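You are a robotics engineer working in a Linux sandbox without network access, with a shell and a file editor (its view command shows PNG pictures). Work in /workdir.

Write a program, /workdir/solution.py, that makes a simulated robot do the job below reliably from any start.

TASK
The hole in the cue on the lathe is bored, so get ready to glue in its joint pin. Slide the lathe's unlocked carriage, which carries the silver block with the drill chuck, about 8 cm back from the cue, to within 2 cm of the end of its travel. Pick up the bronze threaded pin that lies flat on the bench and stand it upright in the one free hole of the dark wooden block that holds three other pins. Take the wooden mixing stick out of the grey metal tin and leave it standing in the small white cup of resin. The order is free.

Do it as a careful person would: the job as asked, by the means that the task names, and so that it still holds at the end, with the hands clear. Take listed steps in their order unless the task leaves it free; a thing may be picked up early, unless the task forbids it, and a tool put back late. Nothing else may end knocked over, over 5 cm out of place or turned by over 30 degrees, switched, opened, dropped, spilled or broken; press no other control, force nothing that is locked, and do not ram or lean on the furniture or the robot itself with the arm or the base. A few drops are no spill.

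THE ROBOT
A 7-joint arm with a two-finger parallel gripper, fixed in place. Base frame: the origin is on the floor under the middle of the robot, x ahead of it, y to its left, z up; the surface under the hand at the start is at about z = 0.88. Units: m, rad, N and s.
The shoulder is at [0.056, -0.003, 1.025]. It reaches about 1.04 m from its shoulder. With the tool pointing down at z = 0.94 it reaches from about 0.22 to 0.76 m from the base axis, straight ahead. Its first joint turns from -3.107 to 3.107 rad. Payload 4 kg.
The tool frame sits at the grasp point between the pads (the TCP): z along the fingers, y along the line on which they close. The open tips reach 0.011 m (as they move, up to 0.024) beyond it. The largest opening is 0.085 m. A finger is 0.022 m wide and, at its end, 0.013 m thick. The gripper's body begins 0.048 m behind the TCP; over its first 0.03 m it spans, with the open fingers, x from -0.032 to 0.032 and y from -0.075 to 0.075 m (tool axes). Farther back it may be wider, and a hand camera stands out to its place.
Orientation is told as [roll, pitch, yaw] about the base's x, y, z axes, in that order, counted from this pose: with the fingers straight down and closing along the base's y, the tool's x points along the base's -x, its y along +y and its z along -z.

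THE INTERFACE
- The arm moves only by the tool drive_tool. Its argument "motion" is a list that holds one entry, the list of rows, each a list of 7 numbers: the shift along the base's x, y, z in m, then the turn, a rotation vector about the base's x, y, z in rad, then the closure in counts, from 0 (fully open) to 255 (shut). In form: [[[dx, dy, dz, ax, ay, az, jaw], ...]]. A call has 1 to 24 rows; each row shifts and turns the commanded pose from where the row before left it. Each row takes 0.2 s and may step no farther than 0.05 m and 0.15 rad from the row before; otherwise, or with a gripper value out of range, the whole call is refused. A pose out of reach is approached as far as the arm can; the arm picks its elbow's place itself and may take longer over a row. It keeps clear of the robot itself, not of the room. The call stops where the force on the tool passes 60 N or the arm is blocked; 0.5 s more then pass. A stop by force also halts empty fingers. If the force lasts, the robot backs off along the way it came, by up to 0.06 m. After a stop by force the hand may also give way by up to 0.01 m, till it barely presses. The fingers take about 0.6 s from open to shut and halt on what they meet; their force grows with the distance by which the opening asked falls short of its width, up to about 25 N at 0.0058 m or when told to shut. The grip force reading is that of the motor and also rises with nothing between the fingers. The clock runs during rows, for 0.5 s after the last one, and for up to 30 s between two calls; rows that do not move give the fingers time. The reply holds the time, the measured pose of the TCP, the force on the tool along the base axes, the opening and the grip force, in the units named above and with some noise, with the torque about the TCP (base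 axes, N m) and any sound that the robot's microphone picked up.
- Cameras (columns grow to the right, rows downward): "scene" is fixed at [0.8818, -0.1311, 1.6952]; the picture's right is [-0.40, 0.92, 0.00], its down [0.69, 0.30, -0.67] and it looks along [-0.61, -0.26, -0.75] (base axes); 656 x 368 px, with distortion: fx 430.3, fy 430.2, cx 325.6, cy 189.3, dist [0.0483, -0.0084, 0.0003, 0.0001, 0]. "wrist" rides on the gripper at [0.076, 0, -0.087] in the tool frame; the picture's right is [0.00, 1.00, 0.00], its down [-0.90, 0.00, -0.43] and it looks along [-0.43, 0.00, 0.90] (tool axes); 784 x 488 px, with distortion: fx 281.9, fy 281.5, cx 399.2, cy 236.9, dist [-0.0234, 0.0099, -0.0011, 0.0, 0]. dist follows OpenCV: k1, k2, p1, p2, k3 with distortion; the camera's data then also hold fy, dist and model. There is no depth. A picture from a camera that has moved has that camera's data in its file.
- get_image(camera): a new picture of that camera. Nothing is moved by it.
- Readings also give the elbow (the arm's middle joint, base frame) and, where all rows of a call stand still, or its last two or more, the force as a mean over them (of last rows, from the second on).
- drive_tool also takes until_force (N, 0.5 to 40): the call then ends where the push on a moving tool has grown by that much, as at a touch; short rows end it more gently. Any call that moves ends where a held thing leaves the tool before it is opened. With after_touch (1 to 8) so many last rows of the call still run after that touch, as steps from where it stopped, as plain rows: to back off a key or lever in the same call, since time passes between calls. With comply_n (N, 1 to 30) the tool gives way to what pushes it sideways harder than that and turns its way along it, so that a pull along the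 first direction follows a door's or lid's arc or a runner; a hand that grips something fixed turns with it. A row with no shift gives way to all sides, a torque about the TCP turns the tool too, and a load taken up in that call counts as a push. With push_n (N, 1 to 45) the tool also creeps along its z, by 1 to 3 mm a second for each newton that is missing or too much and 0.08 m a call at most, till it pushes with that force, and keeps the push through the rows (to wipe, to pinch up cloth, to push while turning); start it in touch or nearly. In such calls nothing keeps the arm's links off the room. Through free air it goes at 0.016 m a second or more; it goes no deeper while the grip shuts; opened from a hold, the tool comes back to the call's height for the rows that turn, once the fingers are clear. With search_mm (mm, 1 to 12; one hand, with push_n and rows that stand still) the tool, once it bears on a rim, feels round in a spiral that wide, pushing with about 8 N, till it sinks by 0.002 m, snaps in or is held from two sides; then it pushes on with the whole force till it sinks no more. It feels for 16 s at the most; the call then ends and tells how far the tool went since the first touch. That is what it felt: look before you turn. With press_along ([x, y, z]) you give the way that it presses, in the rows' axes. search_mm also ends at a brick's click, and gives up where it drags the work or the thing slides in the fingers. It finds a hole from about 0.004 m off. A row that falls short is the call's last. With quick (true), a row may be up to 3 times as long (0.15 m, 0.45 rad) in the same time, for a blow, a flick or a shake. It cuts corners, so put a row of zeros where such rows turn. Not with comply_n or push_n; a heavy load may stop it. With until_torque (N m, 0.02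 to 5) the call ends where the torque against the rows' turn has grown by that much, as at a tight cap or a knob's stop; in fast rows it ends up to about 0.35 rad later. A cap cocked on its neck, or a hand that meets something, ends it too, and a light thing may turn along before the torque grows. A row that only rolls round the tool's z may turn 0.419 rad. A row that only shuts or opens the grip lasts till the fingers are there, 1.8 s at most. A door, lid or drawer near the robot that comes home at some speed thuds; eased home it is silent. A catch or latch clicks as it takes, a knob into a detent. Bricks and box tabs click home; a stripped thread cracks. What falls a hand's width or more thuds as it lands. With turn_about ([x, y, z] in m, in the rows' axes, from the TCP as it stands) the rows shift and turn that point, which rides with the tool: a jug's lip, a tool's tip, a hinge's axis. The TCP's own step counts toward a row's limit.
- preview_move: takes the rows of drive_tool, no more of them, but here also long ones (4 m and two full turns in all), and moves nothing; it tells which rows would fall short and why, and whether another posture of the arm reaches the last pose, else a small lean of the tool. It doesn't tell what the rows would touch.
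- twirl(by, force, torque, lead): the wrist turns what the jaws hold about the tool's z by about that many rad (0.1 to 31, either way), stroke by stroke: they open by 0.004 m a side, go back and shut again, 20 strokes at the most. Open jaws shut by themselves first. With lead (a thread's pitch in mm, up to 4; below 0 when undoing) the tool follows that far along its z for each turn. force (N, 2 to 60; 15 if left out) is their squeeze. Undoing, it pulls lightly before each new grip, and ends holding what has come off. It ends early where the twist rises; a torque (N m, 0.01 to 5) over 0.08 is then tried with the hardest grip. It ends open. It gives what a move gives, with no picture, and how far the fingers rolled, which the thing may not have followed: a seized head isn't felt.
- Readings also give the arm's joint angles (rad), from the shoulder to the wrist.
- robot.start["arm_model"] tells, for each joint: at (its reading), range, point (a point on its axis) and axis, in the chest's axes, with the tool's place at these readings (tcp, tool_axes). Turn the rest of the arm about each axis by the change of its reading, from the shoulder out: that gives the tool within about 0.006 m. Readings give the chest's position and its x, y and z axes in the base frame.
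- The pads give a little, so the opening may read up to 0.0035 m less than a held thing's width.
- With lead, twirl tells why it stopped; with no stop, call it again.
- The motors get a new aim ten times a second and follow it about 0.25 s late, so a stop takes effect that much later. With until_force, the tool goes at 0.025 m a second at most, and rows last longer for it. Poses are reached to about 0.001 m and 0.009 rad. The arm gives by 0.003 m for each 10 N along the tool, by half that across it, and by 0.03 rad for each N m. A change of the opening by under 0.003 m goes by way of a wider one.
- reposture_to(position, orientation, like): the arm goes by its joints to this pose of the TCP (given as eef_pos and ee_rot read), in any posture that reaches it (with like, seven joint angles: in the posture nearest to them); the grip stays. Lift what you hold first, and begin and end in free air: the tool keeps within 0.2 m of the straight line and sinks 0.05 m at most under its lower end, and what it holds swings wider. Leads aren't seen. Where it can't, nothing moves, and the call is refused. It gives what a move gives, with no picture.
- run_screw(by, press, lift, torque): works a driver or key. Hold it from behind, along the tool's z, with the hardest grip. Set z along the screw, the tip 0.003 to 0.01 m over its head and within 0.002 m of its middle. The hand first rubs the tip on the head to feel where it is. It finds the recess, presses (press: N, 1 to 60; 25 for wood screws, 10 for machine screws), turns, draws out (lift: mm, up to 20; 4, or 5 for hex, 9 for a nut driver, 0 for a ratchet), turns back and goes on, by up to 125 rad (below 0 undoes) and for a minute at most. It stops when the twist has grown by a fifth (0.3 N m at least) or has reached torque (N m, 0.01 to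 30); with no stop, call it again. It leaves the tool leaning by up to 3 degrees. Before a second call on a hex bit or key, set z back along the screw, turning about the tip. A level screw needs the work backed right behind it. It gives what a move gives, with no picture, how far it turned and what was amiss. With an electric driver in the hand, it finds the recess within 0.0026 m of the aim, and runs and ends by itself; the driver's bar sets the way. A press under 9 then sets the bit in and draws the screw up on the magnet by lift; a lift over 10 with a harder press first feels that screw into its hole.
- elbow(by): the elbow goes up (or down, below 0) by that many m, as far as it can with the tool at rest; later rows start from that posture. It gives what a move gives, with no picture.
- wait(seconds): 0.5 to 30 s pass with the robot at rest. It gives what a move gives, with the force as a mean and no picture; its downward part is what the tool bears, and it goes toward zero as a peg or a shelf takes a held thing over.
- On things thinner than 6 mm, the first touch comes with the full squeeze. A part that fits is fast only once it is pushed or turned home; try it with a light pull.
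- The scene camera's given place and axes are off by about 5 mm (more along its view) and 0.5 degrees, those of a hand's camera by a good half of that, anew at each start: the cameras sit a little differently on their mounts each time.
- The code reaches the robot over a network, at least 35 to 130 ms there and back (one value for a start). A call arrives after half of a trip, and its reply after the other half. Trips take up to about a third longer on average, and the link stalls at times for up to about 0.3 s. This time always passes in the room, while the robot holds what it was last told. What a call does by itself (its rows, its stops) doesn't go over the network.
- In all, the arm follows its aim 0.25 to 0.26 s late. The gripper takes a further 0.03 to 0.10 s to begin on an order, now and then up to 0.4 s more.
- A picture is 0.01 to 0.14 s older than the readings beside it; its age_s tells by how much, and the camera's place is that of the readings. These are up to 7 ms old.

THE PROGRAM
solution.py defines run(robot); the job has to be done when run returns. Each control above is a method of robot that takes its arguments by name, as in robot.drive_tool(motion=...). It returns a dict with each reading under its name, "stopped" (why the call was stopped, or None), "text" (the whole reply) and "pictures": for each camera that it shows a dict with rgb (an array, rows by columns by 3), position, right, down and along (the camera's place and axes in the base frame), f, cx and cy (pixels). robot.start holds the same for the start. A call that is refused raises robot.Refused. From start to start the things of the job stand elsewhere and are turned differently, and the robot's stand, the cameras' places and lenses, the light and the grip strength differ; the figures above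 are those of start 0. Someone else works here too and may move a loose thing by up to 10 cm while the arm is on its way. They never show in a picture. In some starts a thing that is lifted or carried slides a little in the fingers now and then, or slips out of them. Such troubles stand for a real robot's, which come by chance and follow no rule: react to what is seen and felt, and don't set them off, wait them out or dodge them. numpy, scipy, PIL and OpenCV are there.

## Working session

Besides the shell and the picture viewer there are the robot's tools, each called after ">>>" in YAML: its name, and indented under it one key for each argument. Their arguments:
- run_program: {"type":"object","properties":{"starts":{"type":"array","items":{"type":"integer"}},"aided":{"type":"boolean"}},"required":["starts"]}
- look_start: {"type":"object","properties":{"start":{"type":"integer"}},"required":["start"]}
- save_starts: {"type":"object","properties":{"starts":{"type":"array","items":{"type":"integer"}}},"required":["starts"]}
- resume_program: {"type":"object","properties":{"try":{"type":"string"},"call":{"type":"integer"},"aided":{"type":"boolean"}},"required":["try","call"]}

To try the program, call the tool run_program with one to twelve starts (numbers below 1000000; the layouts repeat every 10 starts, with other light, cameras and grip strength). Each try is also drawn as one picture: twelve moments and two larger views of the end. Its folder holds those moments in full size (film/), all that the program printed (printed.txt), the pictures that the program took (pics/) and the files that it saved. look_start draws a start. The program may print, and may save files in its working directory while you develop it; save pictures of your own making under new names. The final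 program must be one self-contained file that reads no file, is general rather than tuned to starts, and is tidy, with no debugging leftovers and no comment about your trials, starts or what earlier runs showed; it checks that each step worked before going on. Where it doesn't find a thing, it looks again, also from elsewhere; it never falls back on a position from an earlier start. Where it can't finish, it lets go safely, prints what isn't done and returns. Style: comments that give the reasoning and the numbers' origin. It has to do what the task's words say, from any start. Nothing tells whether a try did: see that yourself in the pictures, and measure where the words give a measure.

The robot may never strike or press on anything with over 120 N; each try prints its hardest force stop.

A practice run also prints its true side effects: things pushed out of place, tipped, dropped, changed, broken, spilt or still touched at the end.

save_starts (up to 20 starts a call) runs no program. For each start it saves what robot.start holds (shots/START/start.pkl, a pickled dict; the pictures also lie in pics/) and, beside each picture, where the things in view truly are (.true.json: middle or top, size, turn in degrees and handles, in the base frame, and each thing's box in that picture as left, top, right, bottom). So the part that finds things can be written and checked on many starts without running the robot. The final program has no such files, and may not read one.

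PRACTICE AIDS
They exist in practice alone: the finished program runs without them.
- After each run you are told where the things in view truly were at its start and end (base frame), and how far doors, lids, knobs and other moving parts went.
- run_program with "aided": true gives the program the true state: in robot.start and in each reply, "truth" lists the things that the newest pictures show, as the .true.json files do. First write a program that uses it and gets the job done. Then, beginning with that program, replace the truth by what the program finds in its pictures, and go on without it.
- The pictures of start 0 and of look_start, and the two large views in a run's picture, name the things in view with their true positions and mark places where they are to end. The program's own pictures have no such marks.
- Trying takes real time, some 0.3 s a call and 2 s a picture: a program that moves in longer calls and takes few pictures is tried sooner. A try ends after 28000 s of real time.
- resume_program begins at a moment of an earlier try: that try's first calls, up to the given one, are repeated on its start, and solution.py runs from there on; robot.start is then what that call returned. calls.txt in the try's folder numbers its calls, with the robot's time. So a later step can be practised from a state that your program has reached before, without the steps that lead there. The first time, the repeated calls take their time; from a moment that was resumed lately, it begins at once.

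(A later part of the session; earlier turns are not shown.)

```bash
cd /workdir && cat dev/parts/b_find.py dev/parts/c_scout.py
```

```text
# ------------------------------------------------------- what things look like

# Sizes, measured in calibrated close-ups.
PIN_LENGTH, PIN_RADIUS = 0.076, 0.00465
STICK_LENGTH, STICK_WIDTH = 0.140, 0.012
RACK_HEIGHT, RACK_HALF = 0.028, (0.058, 0.022)       # the "rack" is the wooden pin block
HOLE_DEPTH, HOLE_RADIUS, HOLE_PLACES = 0.021, 0.0055, (-0.039, -0.013, 0.013, 0.039)
PIN_RISE = PIN_LENGTH - HOLE_DEPTH                   # of a standing pin over the rack
CUP_HEIGHT, TIN_HEIGHT, POT_RADIUS, POT_FLOOR = 0.051, 0.070, 0.027, 0.004
BLOCK_HEIGHT, BLOCK_HALF = 0.193, (0.027, 0.028)     # the carriage's silver block

# A model has one row for each feature: its place, the direction of the edge there,
# and the weights of that edge, of edges in any direction ("busy"), of brightness,
# of redness, of yellowness and of a colour that is foreign to the bench.


def features(points, along=(0, 0, 0), edge=0.0, busy=0.0, tone=(0, 0, 0), foreign=0.0):
    """Rows of a model that share the given weights between them."""
    points = np.array(points, float).reshape(-1, 3)
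    weights = np.tile([edge, busy, *tone, foreign], (len(points), 1)) / len(points)
    return np.hstack([points, np.broadcast_to(along, points.shape), weights])


def line(start, end, count, **weights):
    weights.setdefault("along", unit(np.subtract(end, start)))
    return features(np.linspace(start, end, count), **weights)


def ring(centre, radius, count, **weights):
    angles = np.arange(count) * math.tau / count
    return features(centre + radius * level(angles), along=level(angles + math.pi / 2), **weights)


def arc(z, radius, middle, **weights):
    angles = middle + np.radians([-50, -25, 0, 25, 50])
    return features(z * UP + radius * level(angles), along=level(angles + math.pi / 2), **weights)


def rectangle(half, count, edge):
    x, y = half
    return np.vstack([line((0.003 - x, side * y, 0), (x - 0.003, side * y, 0), count, edge=edge / 4) for side in (1, -1)]
                     + [line((side * x, 0.003 - y, 0), (side * x, y - 0.003, 0), count, edge=edge / 4) for side in (1, -1)])


def rails(y, z, count, **weights):
    """Two lines along a rod, at this distance on either side of its axis."""
    return np.vstack([line((0, side, z[0]), (0, side, z[1]), count, **weights) for side in (y, -y)])


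def standing_pin(x):
    """Seen from above, a pin's top is a bright ring round its domed end."""
    return np.vstack([ring((x, 0, PIN_RISE - 0.002), 0.0045, 8, edge=1.0),
                      ring((x, 0, PIN_RISE - 0.002), 0.002, 3, tone=(0.3, 0, 0))])


# The pots, the rack and the silver block have their origin in the middle of the top.
CUP = np.vstack([ring((0, 0, 0), POT_RADIUS, 32, edge=1.0),
                 ring((0, 0, 0), 0.022, 12, tone=(0.3, -0.3, 0)),
                 ring((0, 0, 0), 0.036, 12, tone=(-0.15, 0.15, 0))])
TIN = np.vstack([ring((0, 0, 0), POT_RADIUS - 0.0007, 32, edge=1.0),
                 ring((0, 0, 0), 0.018, 12, tone=(-0.3, -0.3, 0)),
                 ring((0, 0, 0), 0.036, 12, tone=(0.15, 0.15, 0))])
RACK = np.vstack([rectangle(RACK_HALF, 10, edge=1.0)]
                 + [standing_pin(x) * np.repeat([1, 0.25], [6, 6]) for x in HOLE_PLACES])
HOLE = np.vstack([ring((0, 0, 0), HOLE_RADIUS, 20, edge=1.0),
                  ring((0, 0, 0), 0.003, 6, tone=(-1.0, 0, 0)),
                  ring((0, 0, 0), 0.009, 8, tone=(1.0, 0, 0))])
# x points along the chuck to the cue.
BLOCK = np.vstack([
    rectangle(BLOCK_HALF, 10, edge=0.9),
    line((0.019, -0.020, 0), (0.019, 0.022, 0), 6, tone=(0.25, -0.05, 0)),       # bare silver round the knob
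    line((-0.018, 0.022, 0), (0.012, 0.022, 0), 4, tone=(0.15, -0.05, 0)),
    features([(x, y, -0.018) for x in (0.047, 0.056, 0.064) for y in (-0.019, 0.004)], tone=(-0.4, 0, 0)),   # black chuck
    line((-0.049, 0.012, -0.055), (-0.049, 0.030, -0.055), 3, tone=(-0.2, 0, 0)),                            # grey readout
    line((-0.043, -0.012, -0.055), (-0.043, 0.032, -0.055), 5, edge=0.2),
    line((0.015, -0.066, -0.070), (0.060, -0.076, -0.070), 4, tone=(0.2, 0, 0)),                             # bearing plate
    line((-0.021, -0.082, -0.070), (-0.021, -0.058, -0.070), 4, edge=0.15),
    line((0.068, -0.082, -0.070), (0.068, -0.058, -0.070), 4, edge=0.15)])
# Rods have their origin in the middle; z points to the top, which is the pin's domed end.
ACROSS = (0, 1, 0)
# The weights of the next two were fitted to pictures of rods that lie at random on the bench.
PIN_OUTLINE = np.vstack([
    line((0, 0, -0.035), (0, 0, 0.035), 10, busy=0.1, tone=(0, -1.0, 0.5)),
    rails(0.004, (-0.035, 0.035), 10, edge=0.25, tone=(-0.25, 0.15, 0.2)),
    rails(0.012, (-0.036, 0.036), 7, busy=-0.1, tone=(0.15, 0.05, -0.25), foreign=-0.4),
    features([(0, y, z) for y in (-0.003, 0.003) for z in (-0.056, -0.046, 0.046, 0.056)],
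             busy=-0.2, tone=(0, 0.1, -0.2), foreign=-0.4),
    features([(0, 0, -0.038), (0, 0, 0.038)], along=ACROSS, edge=0.4, busy=0.2, tone=(0, 0.1, 0.3), foreign=-0.2)])
STICK = np.vstack([
    line((0, 0, -0.064), (0, 0, 0.064), 12, tone=(0.45, -0.5, 0)),
    rails(STICK_WIDTH / 2, (-0.064, 0.064), 12, edge=0.35),
    rails(0.012, (-0.064, 0.064), 8, tone=(-0.12, 0.12, 0), foreign=-0.25),
    features([(0, 0, z) for z in (-0.084, -0.076, 0.076, 0.084)], busy=-0.1, tone=(-0.15, 0.1, 0), foreign=-0.25),
    features([(0, 0, -0.07), (0, 0, 0.07)], along=ACROSS, edge=0.5)])
PIN = np.vstack([
    rails(0.001, (-0.014, -0.002), 4, tone=(0.5, 0, 0)),                         # the smooth shank shines
    rails(0.001, (-0.036, -0.018), 6, busy=0.08, tone=(-0.04, 0, 0)),            # both threads glitter
    rails(0.001, (0.002, 0.034), 9, busy=0.12, tone=(-0.06, 0, 0)),
    rails(0.004, (-0.036, -0.018), 6, tone=(-0.16, 0, 0)),                       # their flanks are dark
    rails(0.004, (0.002, 0.034), 9, tone=(-0.24, 0, 0)),
    rails(0.0046, (-0.036, 0.034), 12, edge=0.3),
    rails(0.011, (-0.036, 0.034), 8, busy=-0.3, foreign=-0.3),                   # bare bench all round
    rails(0.003, (-0.048, -0.043), 2, busy=-0.15), rails(0.003, (0.043, 0.048), 2, busy=-0.15),
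    features([(0, 0, -0.038), (0, 0, 0.038)], along=ACROSS, edge=0.15)])


# In the fingers the pin is seen from over its domed end, and x points to the camera's side.
HELD_PIN = np.vstack([
    arc(0.0342, PIN_RADIUS, math.pi, edge=0.5), arc(0.040, PIN_RADIUS, math.pi, busy=-0.2),
    arc(-0.0385, PIN_RADIUS, 0.0, edge=0.4), arc(-0.048, 0.003, 0.0, busy=-0.2),
    rails(0.0045, (0.012, 0.032), 8, edge=0.25), rails(0.0044, (-0.036, -0.024), 5, edge=0.1),
    line((0.0046, 0, -0.035), (0.0046, 0, -0.021), 5, busy=0.5),                 # thread
    line((0.0046, 0, -0.012), (0.0046, 0, -0.006), 3, busy=-0.5),                # shank
    line((0.0046, 0, 0.001), (0.0046, 0, 0.028), 8, busy=0.4)])                  # thread
HELD_STICK = np.vstack([
    rails(STICK_WIDTH / 2, (-0.068, 0.0), 12, edge=0.3),
    line((0, -0.004, -STICK_LENGTH / 2), (0, 0.004, -STICK_LENGTH / 2), 5, edge=0.4),
    rails(0.002, (-0.062, 0.055), 14, busy=-0.3, tone=(0.1, -0.2, 0.2))])
STICK_TOP = np.vstack([           # the half that stands out of a pot
    rails(STICK_WIDTH / 2, (0.012, 0.066), 16, edge=0.45),
    line((0, -0.003, STICK_LENGTH / 2), (0, 0.003, STICK_LENGTH / 2), 4, edge=0.1),
    rails(0.002, (0.012, 0.066), 8, busy=-0.15, tone=(0.25, -0.5, 0.45), foreign=-0.4)])   # pale, but as yellow as the bench


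# ------------------------------------------------------------ finding things

@dataclass
class Find:
    """Where a model fits: its origin, its z-y-z Euler angles, and how well."""
    centre: np.ndarray
    yaw: float = 0.0
    lean: float = 0.0
    twist: float = 0.0
    score: float = 0.0

    @property
    def state(self):
        return np.array([*self.centre, self.yaw, self.lean, self.twist])

    @property
    def axes(self):
        return Rotation.from_euler("ZYZ", self.state[3:]).as_matrix()

    def point(self, x=0.0, z=0.0):
        return self.centre + self.axes @ [x, 0.0, z]


def score(find):
    return find.score


def scores(model, views, states, scale="fine"):
    """How well the model fits the views in each state. Only what is in sight counts."""
    frames = Rotation.from_euler("ZYZ", states[:, 3:]).as_matrix().transpose(0, 2, 1)
    points = model[:, :3] @ frames + states[:, None, :3]
    ahead = points + 0.001 * model[:, 3:6] @ frames
    share = np.abs(model[:, 6:]).sum(1) / np.abs(model[:, 6:]).sum()
    total, seen = 0.0, 0.0
    for view in views:
        pixels, valid = view.project(points)
        if not valid.any():
            continue
        dx, dy = np.moveaxis(view.project(ahead)[0] - pixels, -1, 0)
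        edges = cv2.remap(view.edges[scale], pixels, None, cv2.INTER_LINEAR)
        agreement = (edges[..., 0] * (dx * dx - dy * dy) + edges[..., 1] * 2 * dx * dy) / (dx * dx + dy * dy + 1e-9)
        tones = view.tones(cv2.remap(view.colour, pixels, None, cv2.INTER_LINEAR))
        total = total + ((agreement * model[:, 6] + edges[..., 2] * model[:, 7] + (tones * model[:, 8:]).sum(-1)) * valid).sum(1)
        seen = seen + valid @ share
    return np.zeros(len(states)) + total / np.maximum(seen, min(0.8 * len(views), 2.0))


def refine(model, views, guess, spread, rounds=8, draws=200):
    """The best fit near the guess: draws states, keeps the best twenty and draws round those."""
    random = np.random.default_rng(0)
    mean, scatter = guess.state, np.diag(spread) if np.ndim(spread) == 1 else np.array(spread)
    for k in range(rounds):
        states = mean + random.standard_normal((draws, len(scatter))) @ scatter
        states[0] = mean
        best = states[np.argsort(-scores(model, views, states, "coarse" if k < 2 else "fine"))[:20]]
        scatter = (best - mean) / math.sqrt(len(best))
        mean = best.mean(0)
    return Find(mean[:3], *mean[3:], score=scores(model, views, mean[None])[0])


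def flat_spread(shift, turn=0.0):
    """The spread for a thing that can only slide and turn on the bench."""
    return [shift, shift, 0.0, radians(turn), 0.0, 0.0]


class Overlay:
    """Views laid over each other on level planes: only what is at a plane's height stays sharp."""
    CELL, BORDER = 0.002, 56      # the border holds the largest model

    def __init__(self, views, centre, reach):
        self.views, self.planes = views, {}
        self.grid = level_grid(at_height(centre, 0.0), reach + self.BORDER * self.CELL, self.CELL)

    def plane(self, z):
        """The three parts of the edge field and the four tones, as means over the views."""
        key = round(z, 3)
        if key not in self.planes:
            total, count = 0.0, 0.0
            for view in self.views:
                colours, valid = view.sample(view.colour, self.grid + z * UP)
                valid = cv2.erode(valid.astype(np.float32), np.ones((5, 5)))
                total = total + np.dstack([edge_field(colours, 0.8), view.tones(colours)]) * valid[..., None]
                count = count + valid
            self.planes[key] = cv2.split(blur(total / (count + 0.5)[..., None], 0.8))
        return self.planes[key]

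    def search(self, model, z, yaws, lean=0.0, count=5):
        """The likeliest places of the model, whose origin is at this height."""
        size = len(self.grid) - 2 * self.BORDER
        best, best_yaw = np.full((size, size), -9.0, np.float32), np.zeros((size, size))
        for yaw in yaws:
            axes = Find(np.zeros(3), yaw, lean).axes
            total = np.zeros((size, size), np.float32)
            for point, along, (edge, *tone) in zip(model[:, :3] @ axes.T, model[:, 3:6] @ axes.T, model[:, 6:].tolist()):
                column, row = (self.BORDER + np.round(point[:2] / self.CELL)).astype(int)
                double = 2 * bearing(along)
                for weight, image in zip([edge * math.cos(double), edge * math.sin(double), *tone], self.plane(z + point[2])):
                    if abs(weight) > 1e-5:
                        cv2.scaleAdd(image[row:row + size, column:column + size], weight, total, total)
            best_yaw[total > best] = yaw
            best = np.maximum(best, total)
        finds = []
        for _ in range(count):
            _, score, _, (column, row) = cv2.minMaxLoc(best)
            finds.append(Find(self.grid[row + self.BORDER, column + self.BORDER] + z * UP, best_yaw[row, column], lean, score=score))
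            cv2.circle(best, (column, row), 12, -9.0, -1)
        return finds


@dataclass(eq=False)
class Kind:
    """How to find a thing that stands or lies on the bench."""
    name: str
    outline: np.ndarray           # the model for the wide search
    model: np.ndarray             # the model for the exact fit
    height: float                 # of their origin over the bench
    sure: float                   # a close-up score midway between the thing's and its look-alikes'
    sights: tuple                 # close-ups: distance, sideways slope of the line of sight, turn of the hand
    turn: float = 0.0             # the turn after which the outline repeats; 0 if it is round
    lean: float = 0.0

    def search(self, overlay, count):
        """The best fits in the overlaid views, the best first."""
        yaws = np.arange(0, self.turn, radians(7.5)) if self.turn else [0.0]
        guesses = overlay.search(self.outline, BENCH + self.height, yaws, self.lean, count)
        ends = (0.0,) if self.model is self.outline else (0.0, math.pi)
        finds = [max((refine(self.model, overlay.views, replace(guess, yaw=guess.yaw + end),
                             flat_spread(0.0025, 4 if self.turn else 0)) for end in ends), key=score)
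                 for guess in guesses]
        return sorted(finds, key=score, reverse=True)


CUP_KIND = Kind("resin cup", CUP, CUP, CUP_HEIGHT, 0.68, ((0.26, 0.35, 0), (0.26, -0.35, 0)))
TIN_KIND = Kind("tin", TIN, TIN, TIN_HEIGHT, 0.9, ((0.28, 0.35, 0), (0.28, -0.35, 0)))
RACK_KIND = Kind("pin block", RACK, RACK, RACK_HEIGHT, 0.68, ((0.22, 0, 60), (0.22, 0, -60)), math.pi)
BLOCK_KIND = Kind("carriage", BLOCK, BLOCK, BLOCK_HEIGHT, 1.1, ((0.22, -0.3, 0), (0.22, 0.3, 0)), math.tau)
PIN_KIND = Kind("bronze pin", PIN_OUTLINE, PIN, PIN_RADIUS, 0.9, ((0.18, 0, 0),), math.pi, math.pi / 2)
STICK_KIND = Kind("fallen stick", STICK, STICK, 0.002, 1.15, ((0.22, 0, 0),), math.pi, math.pi / 2)
STICK_SPREAD = [0.002, 0.002, 0.001, 0.1, 0.03, 0.15]


def stick_in(pot, views):
    """The stick that stands on this pot's floor and leans on its rim, or None."""
    random, count = np.random.default_rng(0), 4000
    floor = at_height(pot.centre, BENCH + POT_FLOOR)
    feet = floor + 0.022 * np.sqrt(random.random((count, 1))) * level(random.uniform(0, math.tau, count))
    rests = pot.centre + random.uniform(0.018, 0.025, (count, 1)) * level(random.uniform(0, math.tau, count))
    axes, fits = unit(rests - feet), []
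    for twist in (0.0, math.pi / 2):          # flat against the rim, or on its edge
        states = np.column_stack([feet + STICK_LENGTH / 2 * axes, np.arctan2(axes[:, 1], axes[:, 0]),
                                  np.arccos(axes[:, 2]), random.normal(twist, 0.3, count)])
        best = states[np.argsort(-scores(STICK_TOP, views, states, "coarse"))[:4]]
        fits += [refine(STICK_TOP, views, Find(state[:3], *state[3:]), STICK_SPREAD, 12) for state in best]
    # In close-ups a stick scores over 1, and what lies behind an empty pot under 0.75.
    return max((fit for fit in fits if fit.score > 0.85
                and np.linalg.norm(fit.point(z=-STICK_LENGTH / 2) - floor) < POT_RADIUS + 0.003), key=score, default=None)


def read_rack(rack, views):
    """The middle of the rack's empty hole (or None), and how many pins stand in it."""
    free, pins = None, 0
    for x in HOLE_PLACES:
        place = Find(rack.point(x))
        hole = refine(HOLE, views, place, flat_spread(0.0007), 5)
        pin = refine(standing_pin(0), views, place, flat_spread(0.002), 5)
        if hole.score - pin.score > 0.8:      # 1.3 or more if empty, 0.3 or less if filled
            free = hole.centre
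        elif pin.score > 0.35:                # 0.5 or more with a pin, 0.15 or less without
            pins += 1
    return free, pins


# ------------------------------------------------------------ looking around

def cheapest(options, what):
    """The rest of the (cost, ...) option that costs least."""
    cost, *choice = min(options, key=lambda option: option[0])
    if cost >= 100:
        raise Setback(f"there is no room to {what}")
    return choice


class Scout:
    """Looks for the things, remembers where they are and tells the space about them."""
    REACH = 0.85                  # farther from the shoulder the hand can take nothing off the bench
    MOVED = 0.13                  # someone may move a loose thing by 0.1 m

    def __init__(self, arm, space):
        self.arm, self.space, self.eye = arm, space, Eye(arm)
        # The scene camera is aimed at the work, so the search starts round that bearing.
        scene = arm.robot.start["pictures"]["scene"]
        along, position = np.array(scene["along"]), np.array(scene["position"])
        self.middle = position + along * (BENCH - position[2]) / along[2]
        self.known = {}               # name -> where the thing was last seen
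        self.leads = {}               # name -> where the last survey shows something like it
        self.sticks = {}              # name of a pot -> the stick in it, or None
        self.hole, self.pins = None, 0
        self.overlay, self.surveys = None, 0

    def go_home(self):
        """Up over all that stands on the bench, and into the plain posture."""
        ahead = bearing(self.middle)
        self.arm.line(replace(self.arm.pose, p=at_height(self.arm.pose.p, max(self.arm.pose.p[2], 1.2))), step=0.04)
        self.arm.unwind(Pose(at_height(SHOULDER + 0.41 * level(ahead), 1.22), ahead, radians(10)))

    def survey(self):
        """Pictures of the whole bench from two arcs high over it; each survey from other places."""
        ahead = bearing(self.middle) + radians((0, 20, -20)[self.surveys % 3])
        self.surveys += 1
        views = []
        for reach, z, tilt, sweep, count in ((0.41, 1.22, 10, 60, 5), (0.53, 1.26, 40, -54, 4)):
            poses = [Pose(at_height(SHOULDER + reach * level(angle), z), angle, radians(tilt))
                     for angle in ahead + np.radians(np.linspace(-sweep, sweep, 61))]
            poses = [pose for pose in poses if joint_margin(pose) > 0.05]      # far left the mast is in the way
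            for k in np.linspace(0, len(poses) - 1, count):
                self.space.travel(poses[round(k)])
                views.append(self.eye.look())
        self.eye.calibrate(views, self.middle)
        self.overlay = Overlay(views, SHOULDER + 0.42 * level(ahead), 0.66)
        self.leads = {}
        for kind in (BLOCK_KIND, RACK_KIND, CUP_KIND, TIN_KIND):
            if kind.name not in self.known and self.leads_to(kind):
                self.note(kind, self.leads_to(kind)[0], views)

    def leads_to(self, kind):
        """The places in reach where the last survey shows something like this thing."""
        if kind.name not in self.leads:
            self.leads[kind.name] = [find for find in kind.search(self.overlay, 8)
                                     if find.score > 0.4 * kind.sure and apart(find.centre, SHOULDER) < self.REACH][:3]
        return self.leads[kind.name]

    def look_at(self, target, distance, side=0.0, turn=0.0):
        """A picture of the target from the easiest pose near the one asked for."""
        outward = bearing(target - SHOULDER)
        best_dip = 0 if len(self.space.load) else 15     # what the fingers hold hides the picture's middle
        options = []
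        for slant, dip, swing, extra in itertools.product((0, 15, 30, -15, -30), (0, 10, -15), (0, -30, 30), (0.0, 0.04, 0.08)):
            sight = unit(math.tan(radians(slant)) * level(outward) - side * level(outward + math.pi / 2) - UP)
            yaw = outward + radians(turn + swing)
            tilt = math.atan2(sight @ level(yaw), -sight[2]) + radians(best_dip + dip)
            pose = Pose.placing(CAMERA_PLACE, target - (distance + extra) * sight, yaw, tilt)
            preference = abs(slant) / 60 + abs(dip) / 100 + abs(swing) / 150 + extra / 0.08
            options.append((self.space.cost(pose, self.arm.width) + preference, pose))
        self.space.travel(*cheapest(options, "look"))
        return self.eye.look()

    def find_near(self, kind, place):
        """Takes close-ups of the place. Returns the thing, if it is there or near by, and the close-ups."""
        for _ in range(3):
            views = [self.look_at(at_height(place, BENCH + kind.height), *sight) for sight in kind.sights]
            if kind is RACK_KIND:             # close-ups with the hand turned far show the mount best
                self.eye.calibrate(self.overlay.views + views, place)
            find = kind.search(Overlay(views, place, self.MOVED), 4)[0]
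            if apart(find.centre, place) < 0.03 or find.score < 0.7 * kind.sure:
                break
            place = find.centre
        if find.score < kind.sure or apart(find.centre, place) >= 0.03:
            return None, views
        self.note(kind, find, views)
        return find, views

    def places(self, kind):
        """Where to look: where it was last, where the survey points, and where a new survey points."""
        if kind.name in self.known:
            yield self.known[kind.name].centre
        yield from (lead.centre for lead in self.leads_to(kind))
        self.survey()
        yield from (lead.centre for lead in self.leads_to(kind))

    def find(self, kind):
        """The thing as it stands now, and close-ups of it."""
        for place in self.places(kind):
            find, views = self.find_near(kind, place)
            if find:
                return find, views
        raise Setback(f"the {kind.name} is not to be seen")

    def lost(self, kind, place):
        """A thing has left the fingers here, so the survey's leads to it are stale."""
        self.known[kind.name], self.leads[kind.name] = Find(place), []

    def note(self, kind, find, views):
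        """Remembers a thing and the room that it takes."""
        self.known[kind.name] = find
        solids = self.space.solids
        if kind is BLOCK_KIND:
            # The lathe's bed, the carriage with its clamps, and the knob, chuck and headstock,
            # measured from the silver block. The bed is long enough for both ends of the travel.
            solids[kind.name] = [Solid(find.point(x), BENCH + top, half=half, yaw=find.yaw) for x, top, half in (
                (0.243, 0.12, (0.49, 0.135)), (0.1, 0.17, (0.24, 0.14)), (0.2, 0.225, (0.235, 0.06)))]
        elif kind is RACK_KIND:
            self.hole, self.pins = read_rack(find, views)
            solids[kind.name] = [Solid(find.centre, find.centre[2], half=RACK_HALF, yaw=find.yaw)] + [
                Solid(find.point(x), find.centre[2] + PIN_RISE, PIN_RADIUS) for x in HOLE_PLACES
                if self.hole is None or apart(find.point(x), self.hole) > 0.01]
        elif kind in (CUP_KIND, TIN_KIND):
            solids[kind.name] = [Solid(find.centre, find.centre[2], POT_RADIUS)]
            stick = self.sticks[kind.name] = stick_in(find, views)
            points = [stick.point(z=z) for z in np.linspace(-0.03, 0.07, 6)] if stick else []
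            solids[f"stick in the {kind.name}"] = [Solid(point, point[2] + 0.003, 0.008) for point in points]
```

```bash
cd /workdir && cat dev/parts/c_job.py
```

```text
# ------------------------------------------------------------------- the job

@dataclass
class Hold:
    """A rod in the fingers. It lies in their plane, with its foot away from the camera."""
    grip: np.ndarray              # the point of its axis between the pads, tool frame
    angle: float                  # against the fingers
    reach: float                  # from the grip to the foot
    length: float
    kind: Kind
    source: Pose = None           # where it was picked up

    @property
    def direction(self):
        return np.array([-math.sin(self.angle), 0.0, math.cos(self.angle)])

    @property
    def foot(self):
        return self.grip + self.reach * self.direction

    @property
    def points(self):
        return self.foot - np.linspace(0, self.length, 12)[:, None] * self.direction

    def standing(self, place, yaw, lean=0.0):
        """The pose at which its foot is at the place and its top leans toward yaw."""
        return Pose.placing(self.foot, place, yaw, self.angle - lean)

    def as_seen(self, views):
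        """The hold as the pictures show it, for a rod may turn and slide between the pads.

        The stick is seen so nearly end-on that a slide doesn't show; the touch-down finds that.
        """
        model, slide, sure = (HELD_PIN, 0.005, 0.9) if self.kind is PIN_KIND else (HELD_STICK, 0.0, 0.6)
        lever, along = self.reach - self.length / 2, self.direction
        spread = [[*(slide * along), 0, 0, 0],
                  [*(0.1 * lever * np.cross(ACROSS, along)), 0, 0.1, 0],     # a turn about the grip
                  [0, 0.0005, 0, 0, 0, 0], [0, 0, 0, 0.015, 0, 0]]           # what the pads give
        guess = Find(self.grip + lever * along, 0.0, math.pi - self.angle)
        fit = refine(model, [view.of_hand() for view in views], guess, spread, 8, 2000)
        if fit.score < sure:
            return self
        foot, hold = fit.point(z=-self.length / 2), replace(self, angle=math.pi - fit.lean)
        reach = (foot - self.grip) @ hold.direction
        return replace(hold, reach=reach, grip=foot - reach * hold.direction)


EMPTY = 0.001                     # an opening under this holds nothing; the stick is 2 mm thick
PIN_REACHES = (0.045, 0.06)       # the first leaves the fingers 24 mm over the rack when the pin is home
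# The pin has 0.85 mm of play a side, so taps 1.3 mm apart leave no gap for the hole to hide in.
TAPS = np.vstack([0.0013 * k * level(np.linspace(0, math.tau, max(1, 6 * k), endpoint=False)) for k in range(3)])
STICK_REACHES = (0.118, 0.09)     # the first is 22 mm from the top, far from the resin
# Left to itself in the cup the stick leans by 38 degrees. Let go any steeper, it falls
# over so fast that its foot rides up the wall. So it is set down all but resting.
STICK_LEAN, STICK_OFFSET = radians(35), 0.011


class Job:
    """Each step looks first, returns True if its work is done, and else does it."""

    def __init__(self, robot):
        self.arm = Arm(robot)
        self.space = Space(self.arm)
        self.scout = Scout(self.arm, self.space)
        self.eye = self.scout.eye
        self.hold = None
        self.carriage_start = None
        self.end_stop_felt = False
        self.misses = 0               # tries at the hole that failed
        self.stick_taken = False

    # ---- holding rods

    def move(self, goal, **options):
        stopped = self.arm.line(goal, **options)
        if stopped:
            raise Setback(f"a move stopped: {stopped}")

    def set_hold(self, hold):
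        self.hold = hold
        self.space.load = hold.points if hold else np.zeros((0, 3))

    def grasp(self, hold, width, name):
        self.arm.set_jaws(0.0)
        if not EMPTY < self.arm.width < width + 0.002:
            raise Setback(f"the fingers missed the {name}")
        self.set_hold(replace(hold, source=self.arm.pose))

    def check_hold(self):
        if self.arm.width < EMPTY:
            raise Setback("the fingers are empty")

    def let_go(self):
        """Opens by 3 mm a side first, so that the rod settles between the fingers."""
        width = self.arm.width
        self.arm.set_jaws(width + 0.006)
        self.arm.set_jaws(width + 0.012)
        self.set_hold(None)
        self.arm.line(self.arm.pose.back(0.06))
        self.arm.set_jaws(OPEN)

    def pick_off_bench(self, kind, rod, size, reaches, slants, plan):
        """Picks up a rod that lies flat, with the fingers slanted so that it can be stood up.

        The first of the reaches and of the slants is the best; the others get round what stands near.
        """
        arm, (length, width) = self.arm, size
        options = []
        for slant, reach in itertools.product(np.radians(slants), reaches):
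            # The rod runs just over the fingers' lowest corner, which rests on the bench.
            grip = np.array([FINGER_HALF, 0, FINGER_TIP]) - kind.height * np.array([math.sin(slant), 0, math.cos(slant)])
            hold = Hold(grip, math.pi / 2 - slant, reach, length, kind)
            later = plan(hold)[0] + abs(slant - radians(slants[0])) + (reach != reaches[0])
            for end in (0.0, math.pi):
                foot = rod.centre - length / 2 * level(rod.yaw + end)
                pick = Pose.placing(hold.foot, foot, rod.yaw + end, -slant)
                cost = sum(self.space.cost(pose, width + 0.015, low=True) for pose in (pick, pick.shifted(0.07 * UP)))
                # The other pins stand with the domed end up; so will this one if the arm allows.
                options.append((cost + later + (end if kind is PIN_KIND else 0.0), pick, hold, foot))
        pick, hold, foot = cheapest(options, f"pick up the {kind.name}")
        self.space.travel(pick.shifted(0.06 * UP))
        now = refine(kind.outline, [self.eye.look()], rod, flat_spread(0.002, 2))
        _, aside, along = np.abs((now.centre - rod.centre) @ rod.axes)
        if now.score < 0.8 or aside > 0.003 or along > 0.008:     # it scores over 1.3, bare bench under 0.4
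            raise Setback(f"the {kind.name} is no longer where it was")
        arm.set_jaws(width + 0.015)
        self.move(pick.shifted(0.012 * UP), step=0.005, until_force=4)
        arm.settle(pick.shifted(0.012 * UP))
        arm.line(pick.shifted(-0.004 * UP), step=0.002, until_force=2)
        if arm.pose.p[2] - pick.p[2] > 0.003:
            raise Setback(f"the fingers came down on something beside the {kind.name}")
        if kind is PIN_KIND:                  # the stick is so thin that the fingers have to brush the bench
            arm.line(arm.pose.shifted(0.001 * UP))
        self.grasp(hold, width, kind.name)
        self.set_hold(replace(self.hold, grip=(foot - arm.pose.p) @ arm.axes * [1, 0, 1] - hold.reach * hold.direction))
        self.move(pick.shifted(0.06 * UP))
        self.check_hold()

    def last_look(self, poses):
        """Pictures of where the rod is to go, which also show how it lies in the fingers now.

        Between them the background changes, so that no line on the bench passes for the rod's end.
        """
        views = []
        for pose in poses:
            self.space.travel(pose)
            views.append(self.eye.look())
        self.check_hold()
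        if self.arm.width > 0.005:            # a stick that has rolled over shows too little of itself
            self.set_hold(self.hold.as_seen(views))
        return views

    def put_back(self):
        """Lowers the rod to where it was picked up, until it touches, and lets it go."""
        arm, source = self.arm, self.hold.source
        try:
            self.space.travel(source.shifted(0.1 * UP))
        except Setback:                       # then it is set down where the hand is
            source = replace(arm.pose, p=at_height(arm.pose.p, BENCH))
        arm.line(source.shifted(-0.003 * UP), step=0.004, until_force=2)
        self.let_go()

    # ---- the pin

    def plan_insertion(self, hold, yaws=np.radians(np.arange(0, 360, 10))):
        """The cost, the pose with the pin home, and the poses for a last look at pin and hole."""
        hole, options = self.scout.hole, []
        for yaw in yaws:
            home = hold.standing(hole - (HOLE_DEPTH - 0.001) * UP, yaw)
            # From behind and a little aside, the camera sees the hole past the held pin.
            hovers = [Pose.placing(hold.foot, hole + rise * UP - back * level(yaw + aside), yaw, radians(40))
                      for rise, back, aside in ((0.045, 0.11, -0.3), (0.035, 0.085, 0.3))]
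            cost = self.space.cost(home, 0.021, low=True) + max(self.space.cost(hover, 0.01) for hover in hovers)
            options.append((cost, home, hovers))
        return min(options, key=lambda option: option[0])

    def stand_pin(self):
        scout = self.scout
        scout.find(RACK_KIND)
        if scout.hole is None:
            if self.hold or scout.pins < len(HOLE_PLACES):
                raise Setback("no free hole is to be seen")
            return True
        if not self.hold:
            pin, _ = scout.find(PIN_KIND)
            self.pick_off_bench(PIN_KIND, pin, (PIN_LENGTH, 2 * PIN_RADIUS), PIN_REACHES, (30, 25, 35, 40, 45),
                                self.plan_insertion)
        self.insert_pin()
        return False

    def insert_pin(self):
        hole, work = self.scout.hole, "stand the pin in its hole"
        home, hovers = cheapest([self.plan_insertion(self.hold)], work)
        now = refine(HOLE, self.last_look(hovers), Find(hole), flat_spread(0.001), 5)
        if now.score < 0.8 or apart(now.centre, hole) > 0.003:
            raise Setback("the hole is no longer where it was")
        home, _ = cheapest([self.plan_insertion(self.hold, [home.yaw])], work)
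        over = home.shifted((HOLE_DEPTH + 0.025) * UP)
        self.move(over)
        if not self.tap_in(home):
            self.misses += 1
            if self.misses % 2 == 0:          # a second look didn't help, so take a new grip
                self.move(over)
                self.put_back()
            raise Setback("the pin did not go in")
        self.let_go()

    def tap_in(self, home):
        """Taps round the aim until the pin sinks in; rubbing over the rim would drag the light rack along."""
        arm = self.arm

        def go_to(height, **options):
            return arm.line(replace(arm.pose, p=at_height(arm.pose.p, home.p[2] + height)), **options)

        clear = HOLE_DEPTH + 0.006            # over home, with room for a pin that has slid
        for offset in TAPS:
            aim = home.shifted(offset + clear * UP)
            self.move(aim, step=0.004)
            arm.settle(aim, 0.0004)
            # The hole's floor is 7 mm over the bench, so only in the rack is there a touch.
            touched = arm.line(home.shifted(offset - 0.006 * UP), step=0.002, until_force=2)
            self.check_hold()
            if not touched:
                raise Setback("the pin block is no longer where it was")
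            if 0.004 < arm.pose.p[2] - home.p[2] < HOLE_DEPTH - 0.005:     # it is in, but its thread rubs
                go_to(-0.003, step=0.002, until_force=8)
            height = arm.pose.p[2] - home.p[2]
            if height < HOLE_DEPTH / 2:       # from half way in, it drops home when let go
                return True
            clear = max(height, HOLE_DEPTH - 0.001) + 0.003
            go_to(clear)
        return False

    # ---- the carriage

    def slide_carriage(self):
        arm = self.arm
        block, _ = self.scout.find(BLOCK_KIND)
        ahead = level(block.yaw)
        # About 8 cm lie between it and the end, and it may stay 2 cm short.
        if self.end_stop_felt and (self.carriage_start - block.centre) @ ahead > 0.065:
            return True
        options = []
        for tilt in np.radians([30, 35, 40, 45, 50, 55]):
            # The block's flanks are bare just under its top; from behind, the palm clears the knob.
            grip = Pose(block.centre - 0.009 * ahead - 0.007 * UP, block.yaw, tilt)
            cost = sum(self.space.cost(pose, OPEN, ignore=[BLOCK_KIND.name], low=True)
                       for pose in (grip, grip.back(0.08), grip.shifted(-0.09 * ahead)))
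            options.append((cost + abs(tilt - radians(35)), grip))
        grip, = cheapest(options, "grip the carriage")
        self.space.travel(grip.back(0.08))
        arm.settle(grip.back(0.08), 0.001)
        self.move(grip, step=0.005, until_force=8)
        arm.settle(grip)
        arm.set_jaws(0.0)
        if abs(arm.width - 2 * BLOCK_HALF[1]) > 0.005:
            raise Setback("the fingers missed the silver block")
        # It slides with under 4 N. The hand gives way sideways and stops softly at the end.
        start = arm.pose
        self.end_stop_felt = bool(arm.line(start.shifted(-0.11 * ahead), step=0.005, comply_n=5, until_force=12))
        arm.line(arm.pose.shifted(0.003 * ahead))
        self.scout.note(BLOCK_KIND, replace(block, centre=block.centre + ((arm.pose.p - start.p) @ ahead) * ahead), [])
        arm.set_jaws(OPEN)
        self.move(arm.pose.back(0.08))
        return False

    # ---- the stick

    def plan_placing(self, hold, yaws=np.radians(np.arange(0, 360, 15))):
        """The cost, the pose with the stick set down in the cup, and the poses for a last look."""
        cup, options = self.scout.known[CUP_KIND.name].centre, []
        for yaw in yaws:
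            down = hold.standing(at_height(cup - STICK_OFFSET * level(yaw), BENCH + POT_FLOOR), yaw, STICK_LEAN)
            # With the fingers pointing at the cup, the camera sees all of its rim.
            hover = replace(down, p=cup).back((down.p[2] + 0.085 - cup[2]) / math.cos(down.tilt))
            hovers = [hover.shifted(-0.025 * level(yaw + 1)), hover]
            costs = [self.space.cost(pose, 0.024, ignore=[f"stick in the {CUP_KIND.name}"], low=True)
                     for pose in (down, *hovers)]
            options.append((costs[0] + max(costs[1:]) + 0.1 * abs(relative_yaw(down)), down, hovers))
        return min(options, key=lambda option: option[0])

    def move_stick(self):
        scout = self.scout
        _, views = scout.find(CUP_KIND)
        if not self.hold:
            pot, stick = CUP_KIND, self.stick_taken and scout.sticks[CUP_KIND.name]
            if stick and stick.lean < radians(45):    # with its foot on the floor, 41 degrees at most
                return True
            if not stick:
                _, views = scout.find(TIN_KIND)
                pot, stick = TIN_KIND, scout.sticks[TIN_KIND.name]
            if stick:
                self.pick_from_pot(stick, views, f"stick in the {pot.name}")
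            else:
                stick, _ = scout.find(STICK_KIND)
                self.pick_off_bench(STICK_KIND, stick, (STICK_LENGTH, STICK_WIDTH), STICK_REACHES, (15, 0, 30),
                                    self.plan_placing)
            self.stick_taken = True
        self.place_stick()
        return False

    def pick_from_pot(self, stick, views, name):
        """Takes the stick by its edges, so that it can be leant flat against the cup's rim."""
        arm, options = self.arm, []
        for angle in np.radians([20, 30, 40, 50, 55, 60, 70, 80]):
            hold = Hold(np.array([0.0, 0.0, 0.012]), angle, STICK_REACHES[0], STICK_LENGTH, STICK_KIND)
            # At 42 degrees the camera would see the stick end-on.
            later = self.plan_placing(hold)[0] + 0.5 * abs(angle - radians(55)) + 0.3 * (angle < radians(45))
            for side in (1, -1):
                pick = self.stick_grip(stick, hold, side)
                cost = sum(self.space.cost(pose, 0.035, ignore=[name], low=True)
                           for pose in (pick, pick.back(0.07), pick.shifted(0.1 * UP)))
                options.append((cost + later, pick, hold, side))
        pick, hold, side = cheapest(options, "take the stick")
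        self.space.travel(pick.back(0.07))
        view = self.eye.look()
        now = refine(STICK_TOP, views + [view], stick, STICK_SPREAD)
        if scores(STICK_TOP, [view], now.state[None])[0] < 0.6:
            raise Setback("the stick is no longer where it was")
        pick = self.stick_grip(now, hold, side)
        arm.set_jaws(0.035)
        self.move(pick, step=0.005, until_force=3)
        arm.settle(pick)
        self.grasp(hold, STICK_WIDTH, "stick")
        self.space.solids[name] = []
        self.move(pick.shifted(0.1 * UP))     # straight up it comes off the rim at once
        self.check_hold()

    @staticmethod
    def stick_grip(stick, hold, side):
        """Closes square to the way that it leans, as its flat rests on the rim.

        That shows better than the flat itself, and a grip 10 degrees askew rolls the stick over.
        """
        return Pose.placing(hold.grip, stick.point(z=hold.reach - STICK_LENGTH / 2),
                            stick.yaw + (side < 0) * math.pi, hold.angle - side * stick.lean)

    def place_stick(self):
        arm, cup, work = self.arm, self.scout.known[CUP_KIND.name], "stand the stick in the cup"
        down, hovers = cheapest([self.plan_placing(self.hold)], work)
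        now = refine(CUP, self.last_look(hovers), cup, flat_spread(0.001), 5)
        if now.score < 0.6 or apart(now.centre, cup.centre) > 0.003:
            raise Setback("the cup is no longer where it was")
        down, _ = cheapest([self.plan_placing(self.hold, [down.yaw])], work)
        self.move(down.shifted(0.08 * UP))
        arm.settle(down.shifted(0.08 * UP))
        arm.line(down.shifted(-0.006 * UP), step=0.002, until_force=1.2)
        self.check_hold()
        if arm.pose.p[2] - down.p[2] > 0.015:
            raise Setback("the stick met something before the cup's floor")
        arm.line(arm.pose.shifted(0.001 * UP))
        self.let_go()

    # ---- the whole

    def look_round(self):
        """Finds where things stand, and the lathe for certain, since the arm has to keep clear of it."""
        self.scout.go_home()
        self.scout.survey()
        self.carriage_start = self.scout.find(BLOCK_KIND)[0].centre
        return True

    def recover(self):
        """Brings the hand back into free air, with its rod if it still has one."""
        arm = self.arm
        if self.hold and arm.width < EMPTY:
            self.scout.lost(self.hold.kind, arm.pose.p + arm.axes @ self.hold.points.mean(0))
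            self.set_hold(None)
        if not self.hold:
            arm.set_jaws(min(arm.width + 0.015, OPEN))
        if arm.pose.p[2] < BENCH + 0.25:
            arm.line(arm.pose.shifted(0.07 * UP))
        if not self.hold:
            arm.set_jaws(OPEN)

    def carry_out(self, step):
        """Repeats the step until it sees its work done. Returns why it is not, or None."""
        trouble = None
        for _ in range(8):
            try:
                if self.arm.twisted:
                    self.scout.go_home()
                if step():
                    return None
                trouble = "it did not hold"
            except (Setback, self.arm.robot.Refused) as setback:
                trouble = str(setback)
                self.recover()
        if self.hold:
            self.put_back()
        return trouble


def run(robot):
    job = Job(robot)
    unseen = job.carry_out(job.look_round)
    for work, step in (("the pin in its hole", job.stand_pin),
                       ("the carriage slid back", job.slide_carriage),
                       ("the stick in the resin", job.move_stick)):
        trouble = unseen or job.carry_out(step)
        print(f"Not done: {work} ({trouble})." if trouble else f"Done: {work}.")
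```

```bash
cd /workdir && cat dev/parts/z_log.py dev/parts/z_fault.py dev/build.py dev/logs.sh; ls runs/025_start61; cat runs/025_start61/log.txt | cut -c1-200 | tail -80
```

```text
# ---- dev: log
import pickle, sys, builtins, time, traceback
np.set_printoptions(precision=3, suppress=True, linewidth=200)
LOG = []; TRUE = {}
_f = open('log.txt', 'w')
def log(*a): builtins.print(*a, file=_f, flush=True)
def _note(things, arm, tag):
    things = things['things'] if isinstance(things, dict) else things
    for t in things:
        n = t['name']
        if any(w in n for w in ('clamp', 'steel', 'three-wing', 'readout', 'shim', 'chuck', 'thumbscrew', 'cross slide', 'wheel')): continue
        k = 'centre' if 'centre' in t else 'top'
        if n in TRUE and (arm.jaw == 255 and n == (JOB[0].hold and ('bronze joint pin' if JOB[0].hold.kind is PIN_KIND else 'wooden mixing stick')) or np.linalg.norm(np.subtract(t[k], TRUE[n][k])) > 0.0025):
            if arm.jaw == 255 and n in ('bronze joint pin', 'wooden mixing stick'):
                ax = level(radians(t['yaw'] - 90)) * math.sin(radians(t['tilt'])) + UP * math.cos(radians(t['tilt']))
                h = JOB[0].hold
                if not h: continue
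                ax = ax @ arm.axes; ax = ax * np.sign(ax @ h.direction); c = (np.array(t[k]) - arm.pose.p) @ arm.axes; D = h.direction; e = (c + h.length / 2 * ax - h.foot) * 1000
                log('  [held]', tag, k, 'foot along/across/y %.1f %.1f %.1f' % (e @ D, e @ np.cross(ACROSS, D), e[1]), 'turn %.1f' % math.degrees(math.atan2(-ax[0], ax[2]) - h.angle))
            else:
                log('  [moved]', tag, n, TRUE[n][k], TRUE[n].get('yaw'), '->', t[k], t.get('yaw'), t.get('tilt'), t.get('now', ''))
        TRUE[n] = t
def _tag():
    f = sys._getframe(2); names = []
    while f and f.f_code.co_name != 'carry_out':
        if 'kind' in f.f_locals and f.f_code.co_name in ('find_near', 'pick_off_bench'): return ('' if f.f_code.co_name == 'find_near' else 'pre') + f.f_locals['kind'].name.split()[-1 if 'block' not in f.f_locals['kind'].name else 0].replace('pin', 'pin' if 'bronze' in f.f_locals['kind'].name else 'rack')
        if f.f_code.co_name in ('survey', 'insert_pin', 'place_stick', 'pick_from_pot'): return f.f_code.co_name
        f = f.f_back
    return '?'
def _look(self):
    self.arm.rest()
    d = self.arm.robot.get_image(camera="wrist"); tag = _tag()
    if d.get('truth'): _note(d['truth'], self.arm, tag)
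    if abs(self.arm.q[2]) > 0.5 and abs(self.arm.q[0]) > 2.7: log('   q', tag, self.arm.q.round(1))
    LOG.append(dict(pic=d['pictures']['wrist'], p=self.arm.pose.p, R=self.arm.axes, width=self.arm.width, tag=tag, truth=dict(TRUE), mount=np.r_[self.mount, self.bench_colour], hold=JOB[0].hold and dict(JOB[0].hold.__dict__, source=None, kind=None), t=self.arm.t))
    return View(d['pictures']['wrist'], self.arm, self)
Eye.look = _look
JOB = []
_ji = Job.__init__
def _jinit(self, robot): _ji(self, robot); JOB.append(self)
Job.__init__ = _jinit
_ks = Kind.search
def _search(self, overlay, count):
    r = _ks(self, overlay, count)
    log('  #%d' % (len(LOG) - 1), self.name, 'S' if count > 4 else 'c', ' '.join('%.2f' % f.score for f in r[:3]), r[0].centre[:2].round(4), round(math.degrees(wrap(r[0].yaw))))
    return r
Kind.search = _search
_rf = refine
def refine(model, views, guess, spread, *a, **k):
    r = _rf(model, views, guess, spread, *a, **k); n = sys._getframe(1).f_code.co_name
    if n == 'as_seen':
        L = sys._getframe(1).f_locals['self']; e = (r.point(z=-L.length / 2) - L.foot) * 1000; D = L.direction
        log('  #%d' % (len(LOG) - 1), 'in hand %.2f' % r.score, 'foot along/across/y %.1f %.1f %.1f' % (e @ D, e @ np.cross(ACROSS, D), e[1]), 'turn %.1f' % math.degrees(guess.lean - r.lean))
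    if n in ('pick_off_bench', 'insert_pin', 'place_stick', 'pick_from_pot'): log('  #%d' % (len(LOG) - 1), n, 'check %.2f' % r.score, ((r.centre - guess.centre) * 1000).round(1), '%.2f' % scores(model, views[-1:], r.state[None])[0])
    return r
_si = stick_in
def stick_in(pot, views):
    r = _si(pot, views)
    if r: log('     stick %.2f' % r.score, r.centre, np.degrees(r.state[3:]).round(0))
    return r
_ch = cheapest
def cheapest(options, what):
    c = min(o[0] for o in options)
    if c > (1.5 if what == 'look' else 0.8): log('     plan', what, round(c, 2))
    return _ch(options, what)
_sb = Setback.__init__
def _sbi(self, *a): Exception.__init__(self, *a); log('SETBACK', *a, 't', JOB[0].arm.t, 'w', JOB[0].arm.width, 'p', JOB[0].arm.pose.p); builtins.print('setback:', *a)
Setback.__init__ = _sbi
_dr = Arm.drive
def _drive(self, rows, **o):
    p = self.pose.p; s = _dr(self, rows, **o)
    if s or 'search_mm' in o:
        short = ((p + np.sum(rows, 0)[:3] - self.pose.p) * 1000).round(1)
        log('     stop', 'search' if 'search_mm' in o else '', str(s)[:22] if 'force' in str(s) else s, 'short', short, 'w %.4f' % self.width, 'F', self.F)
    return s
Arm.drive = _drive
_gr = Job.grasp
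def _grasp(self, hold, width, name):
    _gr(self, hold, width, name); log('     grasp', name, self.arm.width, 'angle', round(math.degrees(hold.angle)), 'tilt', round(math.degrees(self.arm.pose.tilt)))
Job.grasp = _grasp
_read = Arm.read
def _rd(self, reply):
    self.text = reply['text']; self.q = np.array(reply['joint angles']); self.t = reply['time']; self.F = np.array(reply['ft_force'])
    if 'sound' in self.text: log('     SOUND', self.t, self.text[self.text.find('sound'):][:80].split('\n')[0])
    return _read(self, reply)
Arm.read = _rd
_run = run
def run(robot):
    arm = Arm(robot); t0 = time.process_time()
    if robot.start.get('truth'): _note(robot.start['truth'], arm, 'start')
    LOG.append(dict(pic=robot.start['pictures']['wrist'], p=arm.pose.p, R=arm.axes, width=arm.width, tag='start', truth=dict(TRUE), scene=robot.start['pictures']['scene']))
    try:
        _run(robot)
    except Exception:
        log(traceback.format_exc()); raise
    finally:
        log('end t', JOB[0].arm.t, 'cpu', round(time.process_time() - t0))
        pickle.dump(LOG, open('views.pkl', 'wb'))


# ---- dev: faults by start number (hundreds digit)
FAULT = FAULTS_HERE
ONCE = set()
def once(k):
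    if k in FAULT and k not in ONCE: ONCE.add(k); log('FAULT', k); return True
def _drop(job):
    a = job.arm; a.set_jaws(0.03); a.rest(1.0); a.set_jaws(0.0); log('   empty width', a.width)
_ll = Job.last_look
def _last_look(self, poses):
    pin = self.hold.kind is PIN_KIND
    if pin and once('droppin') or not pin and once('dropstick'):
        mid = between(self.arm.pose, poses[0], 0.025, 0.08); mid = mid[int(len(mid) * np.random.uniform(0, 0.6))]
        self.space.travel(mid); _drop(self); raise Setback('the held thing left the tool')
    r = _ll(self, poses)
    return r
Job.last_look = _last_look
_ti = Job.tap_in
def _tap_in(self, home):
    if once('miss1') or once('miss2'): return False
    if once('offset'): home = home.shifted(0.0024 * level(np.random.uniform(0, 6.3)))
    return _ti(self, home)
Job.tap_in = _tap_in
_fn = Scout.find
def _find(self, kind):
    f, views = _fn(self, kind)
    if once('move ' + kind.name):
        d = 0.06 * level(np.random.uniform(0, 6.3)); f = replace(f, centre=f.centre + d); self.known[kind.name] = f
        if kind is RACK_KIND: self.hole = self.hole + d
        if kind is TIN_KIND: self.sticks[kind.name].centre = self.sticks[kind.name].centre + d
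    return f, views
Scout.find = _find
import sys
args=[a for a in sys.argv[1:] if '=' not in a]; faults=[a.split('=')[1].split(',') for a in sys.argv[1:] if '=' in a]
parts=['a_motion','b_vision','b_find','c_scout','c_job']+['z_'+a for a in args]+['z_fault']*len(faults)
s=''.join(open(f'/workdir/dev/parts/{p}.py').read() for p in parts)
if faults: s=s.replace('FAULTS_HERE',repr(faults[0]))
compile(s,'solution.py','exec'); open('/workdir/solution.py','w').write(s); print(len(s.splitlines()),'lines')
#!/bin/bash
for d in runs/$1_start*; do echo "== $d"; cut -c1-${2:-260} $d/log.txt | sed 's/the force on the tool changed.*got//; s/the commanded pose is now the measured one//' | grep -v -E "${3:-^None$}"; done
calls.txt
film
film.png
log.txt
pics
printed.txt
solution.py
views.pkl
  #9 carriage S 1.37 0.99 0.83 [0.545 0.083] 44
  #9 pin block S 0.62 0.43 0.40 [ 0.183 -0.253] 45
  #9 resin cup S 0.99 0.55 0.48 [-0.001 -0.43 ] 0
  #9 tin S 0.97 0.60 0.57 [ 0.417 -0.303] 0
     stick 1.12 [ 0.432 -0.318  0.953] [-43.  12.  -1.]
  #11 carriage c 1.55 0.81 0.80 [0.545 0.084] 45
  #13 pin block c 1.07 0.82 0.35 [ 0.184 -0.255] 45
FAULT move pin block
  #13 bronze pin S 0.87 0.87 0.30 [ 0.055 -0.351] -45
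  #14 bronze pin c 1.42 0.77 0.51 [ 0.055 -0.35 ] -45
FAULT move bronze pin
     plan pick up the bronze pin 2.37
  #15 pick_off_bench check 0.05 [-3.8  1.3  0. ] 0.05
SETBACK the bronze pin is no longer where it was t 135.1 w 0.0851 p [ 0.063 -0.426  0.968]
  #17 pin block c 1.01 0.96 0.27 [ 0.183 -0.254] 46
  #19 pin block c 1.07 0.83 0.40 [ 0.184 -0.255] 45
  #20 bronze pin c 1.13 0.40 0.29 [ 0.054 -0.35 ] -45
  #21 bronze pin c 1.45 1.40 0.49 [ 0.055 -0.351] -45
     plan pick up the bronze pin 1.01
  #22 pick_off_bench check 2.01 [-1.2 -0.2  0. ] 2.01
     stop  stopped in row 8: the  short [ 1.   0.2 -3.9] w 0.0249 F [-0.1  0.7  0.8]
     grasp bronze pin 0.0092 angle 60 tilt -30
  #24 in hand 1.18 foot along/across/y -0.2 -0.2 0.1 turn 0.2
  #24 insert_pin check 1.51 [ 0.4 -0.1  0. ] 1.46
FAULT miss1
SETBACK the pin did not go in t 216.9 w 0.0092 p [ 0.234 -0.227  0.982]
  #26 pin block c 1.12 1.02 0.70 [ 0.184 -0.255] 45
  #28 in hand 1.01 foot along/across/y 2.5 2.2 -0.2 turn -2.8
  #28 insert_pin check 1.49 [0.5 0.6 0. ] 1.41
FAULT miss2
     stop  stopped in row 2: the  short [ 0.4  0.8 -3.1] w 0.0092 F [-0.2 -0.2  1.3]
SETBACK the pin did not go in t 284.6 w 0.085 p [ 0.083 -0.38   0.959]
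  #30 pin block c 1.08 0.84 0.42 [ 0.184 -0.254] 45
  #31 bronze pin c 1.37 0.51 0.46 [ 0.052 -0.348] -45
     plan pick up the bronze pin 1.21
  #32 pick_off_bench check 1.85 [-0.9 -0.5  0. ] 1.85
     stop  stopped in row 8: the  short [-1.2 -0.1 -3.8] w 0.0243 F [0.  0.2 0. ]
     grasp bronze pin 0.0092 angle 60 tilt -30
  #34 in hand 1.20 foot along/across/y -1.4 -0.4 0.6 turn 0.5
  #34 insert_pin check 1.45 [0.5 0.3 0. ] 1.43
     stop  stopped in row 16: the short [-0.9  0.2 -6.4] w 0.0092 F [-0.4  0.7 -0.1]
  #36 pin block c 1.25 0.84 0.37 [ 0.184 -0.255] 44
  #38 carriage c 1.57 0.82 0.79 [0.546 0.083] 45
     stop  stopped in row 19: the short [-21.  -21.    0.1] w 0.0565 F [ 1.5 -1.8  2.9]
  #40 carriage c 1.58 0.97 0.86 [0.489 0.027] 45
  #42 resin cup c 1.03 0.24 0.20 [-0.002 -0.43 ] 0
FAULT move resin cup
  #44 tin c 1.05 1.04 0.36 [ 0.418 -0.304] 0
     stick 1.21 [ 0.433 -0.319  0.951] [-47.  11.   1.]
FAULT move tin
  #45 pick_from_pot check 0.56 [-1.5 -1.3 -0.8] 0.68
SETBACK the fingers missed the stick t 472.7 w 0.0 p [ 0.384 -0.285  1.009]
  #47 resin cup c 1.05 0.33 0.22 [-0.002 -0.431] 0
  #49 resin cup c 1.03 0.25 0.23 [-0.002 -0.43 ] 0
  #51 tin c 1.03 1.01 0.24 [ 0.417 -0.305] 0
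  #53 tin c 1.04 1.04 0.35 [ 0.418 -0.304] 0
     stick 1.21 [ 0.433 -0.319  0.951] [-47.  11.   0.]
  #54 pick_from_pot check 1.23 [-0.2 -0.5  0.8] 1.27
     grasp stick 0.0118 angle 50 tilt 39
  #56 in hand 0.80 foot along/across/y -0.0 -1.1 0.5 turn 0.5
  #56 place_stick check 1.08 [-0.1  0.1  0. ] 1.07
     stop  stopped in row 18: the short [ 0.2  0.1 -6.8] w 0.0118 F [ 0.5  0.2 -0.8]
  #58 resin cup c 0.92 0.26 0.22 [-0.003 -0.43 ] 0
     stick 1.26 [-0.01  -0.459  0.941] [-106.   40.    1.]
end t 577.1 cpu 158
```

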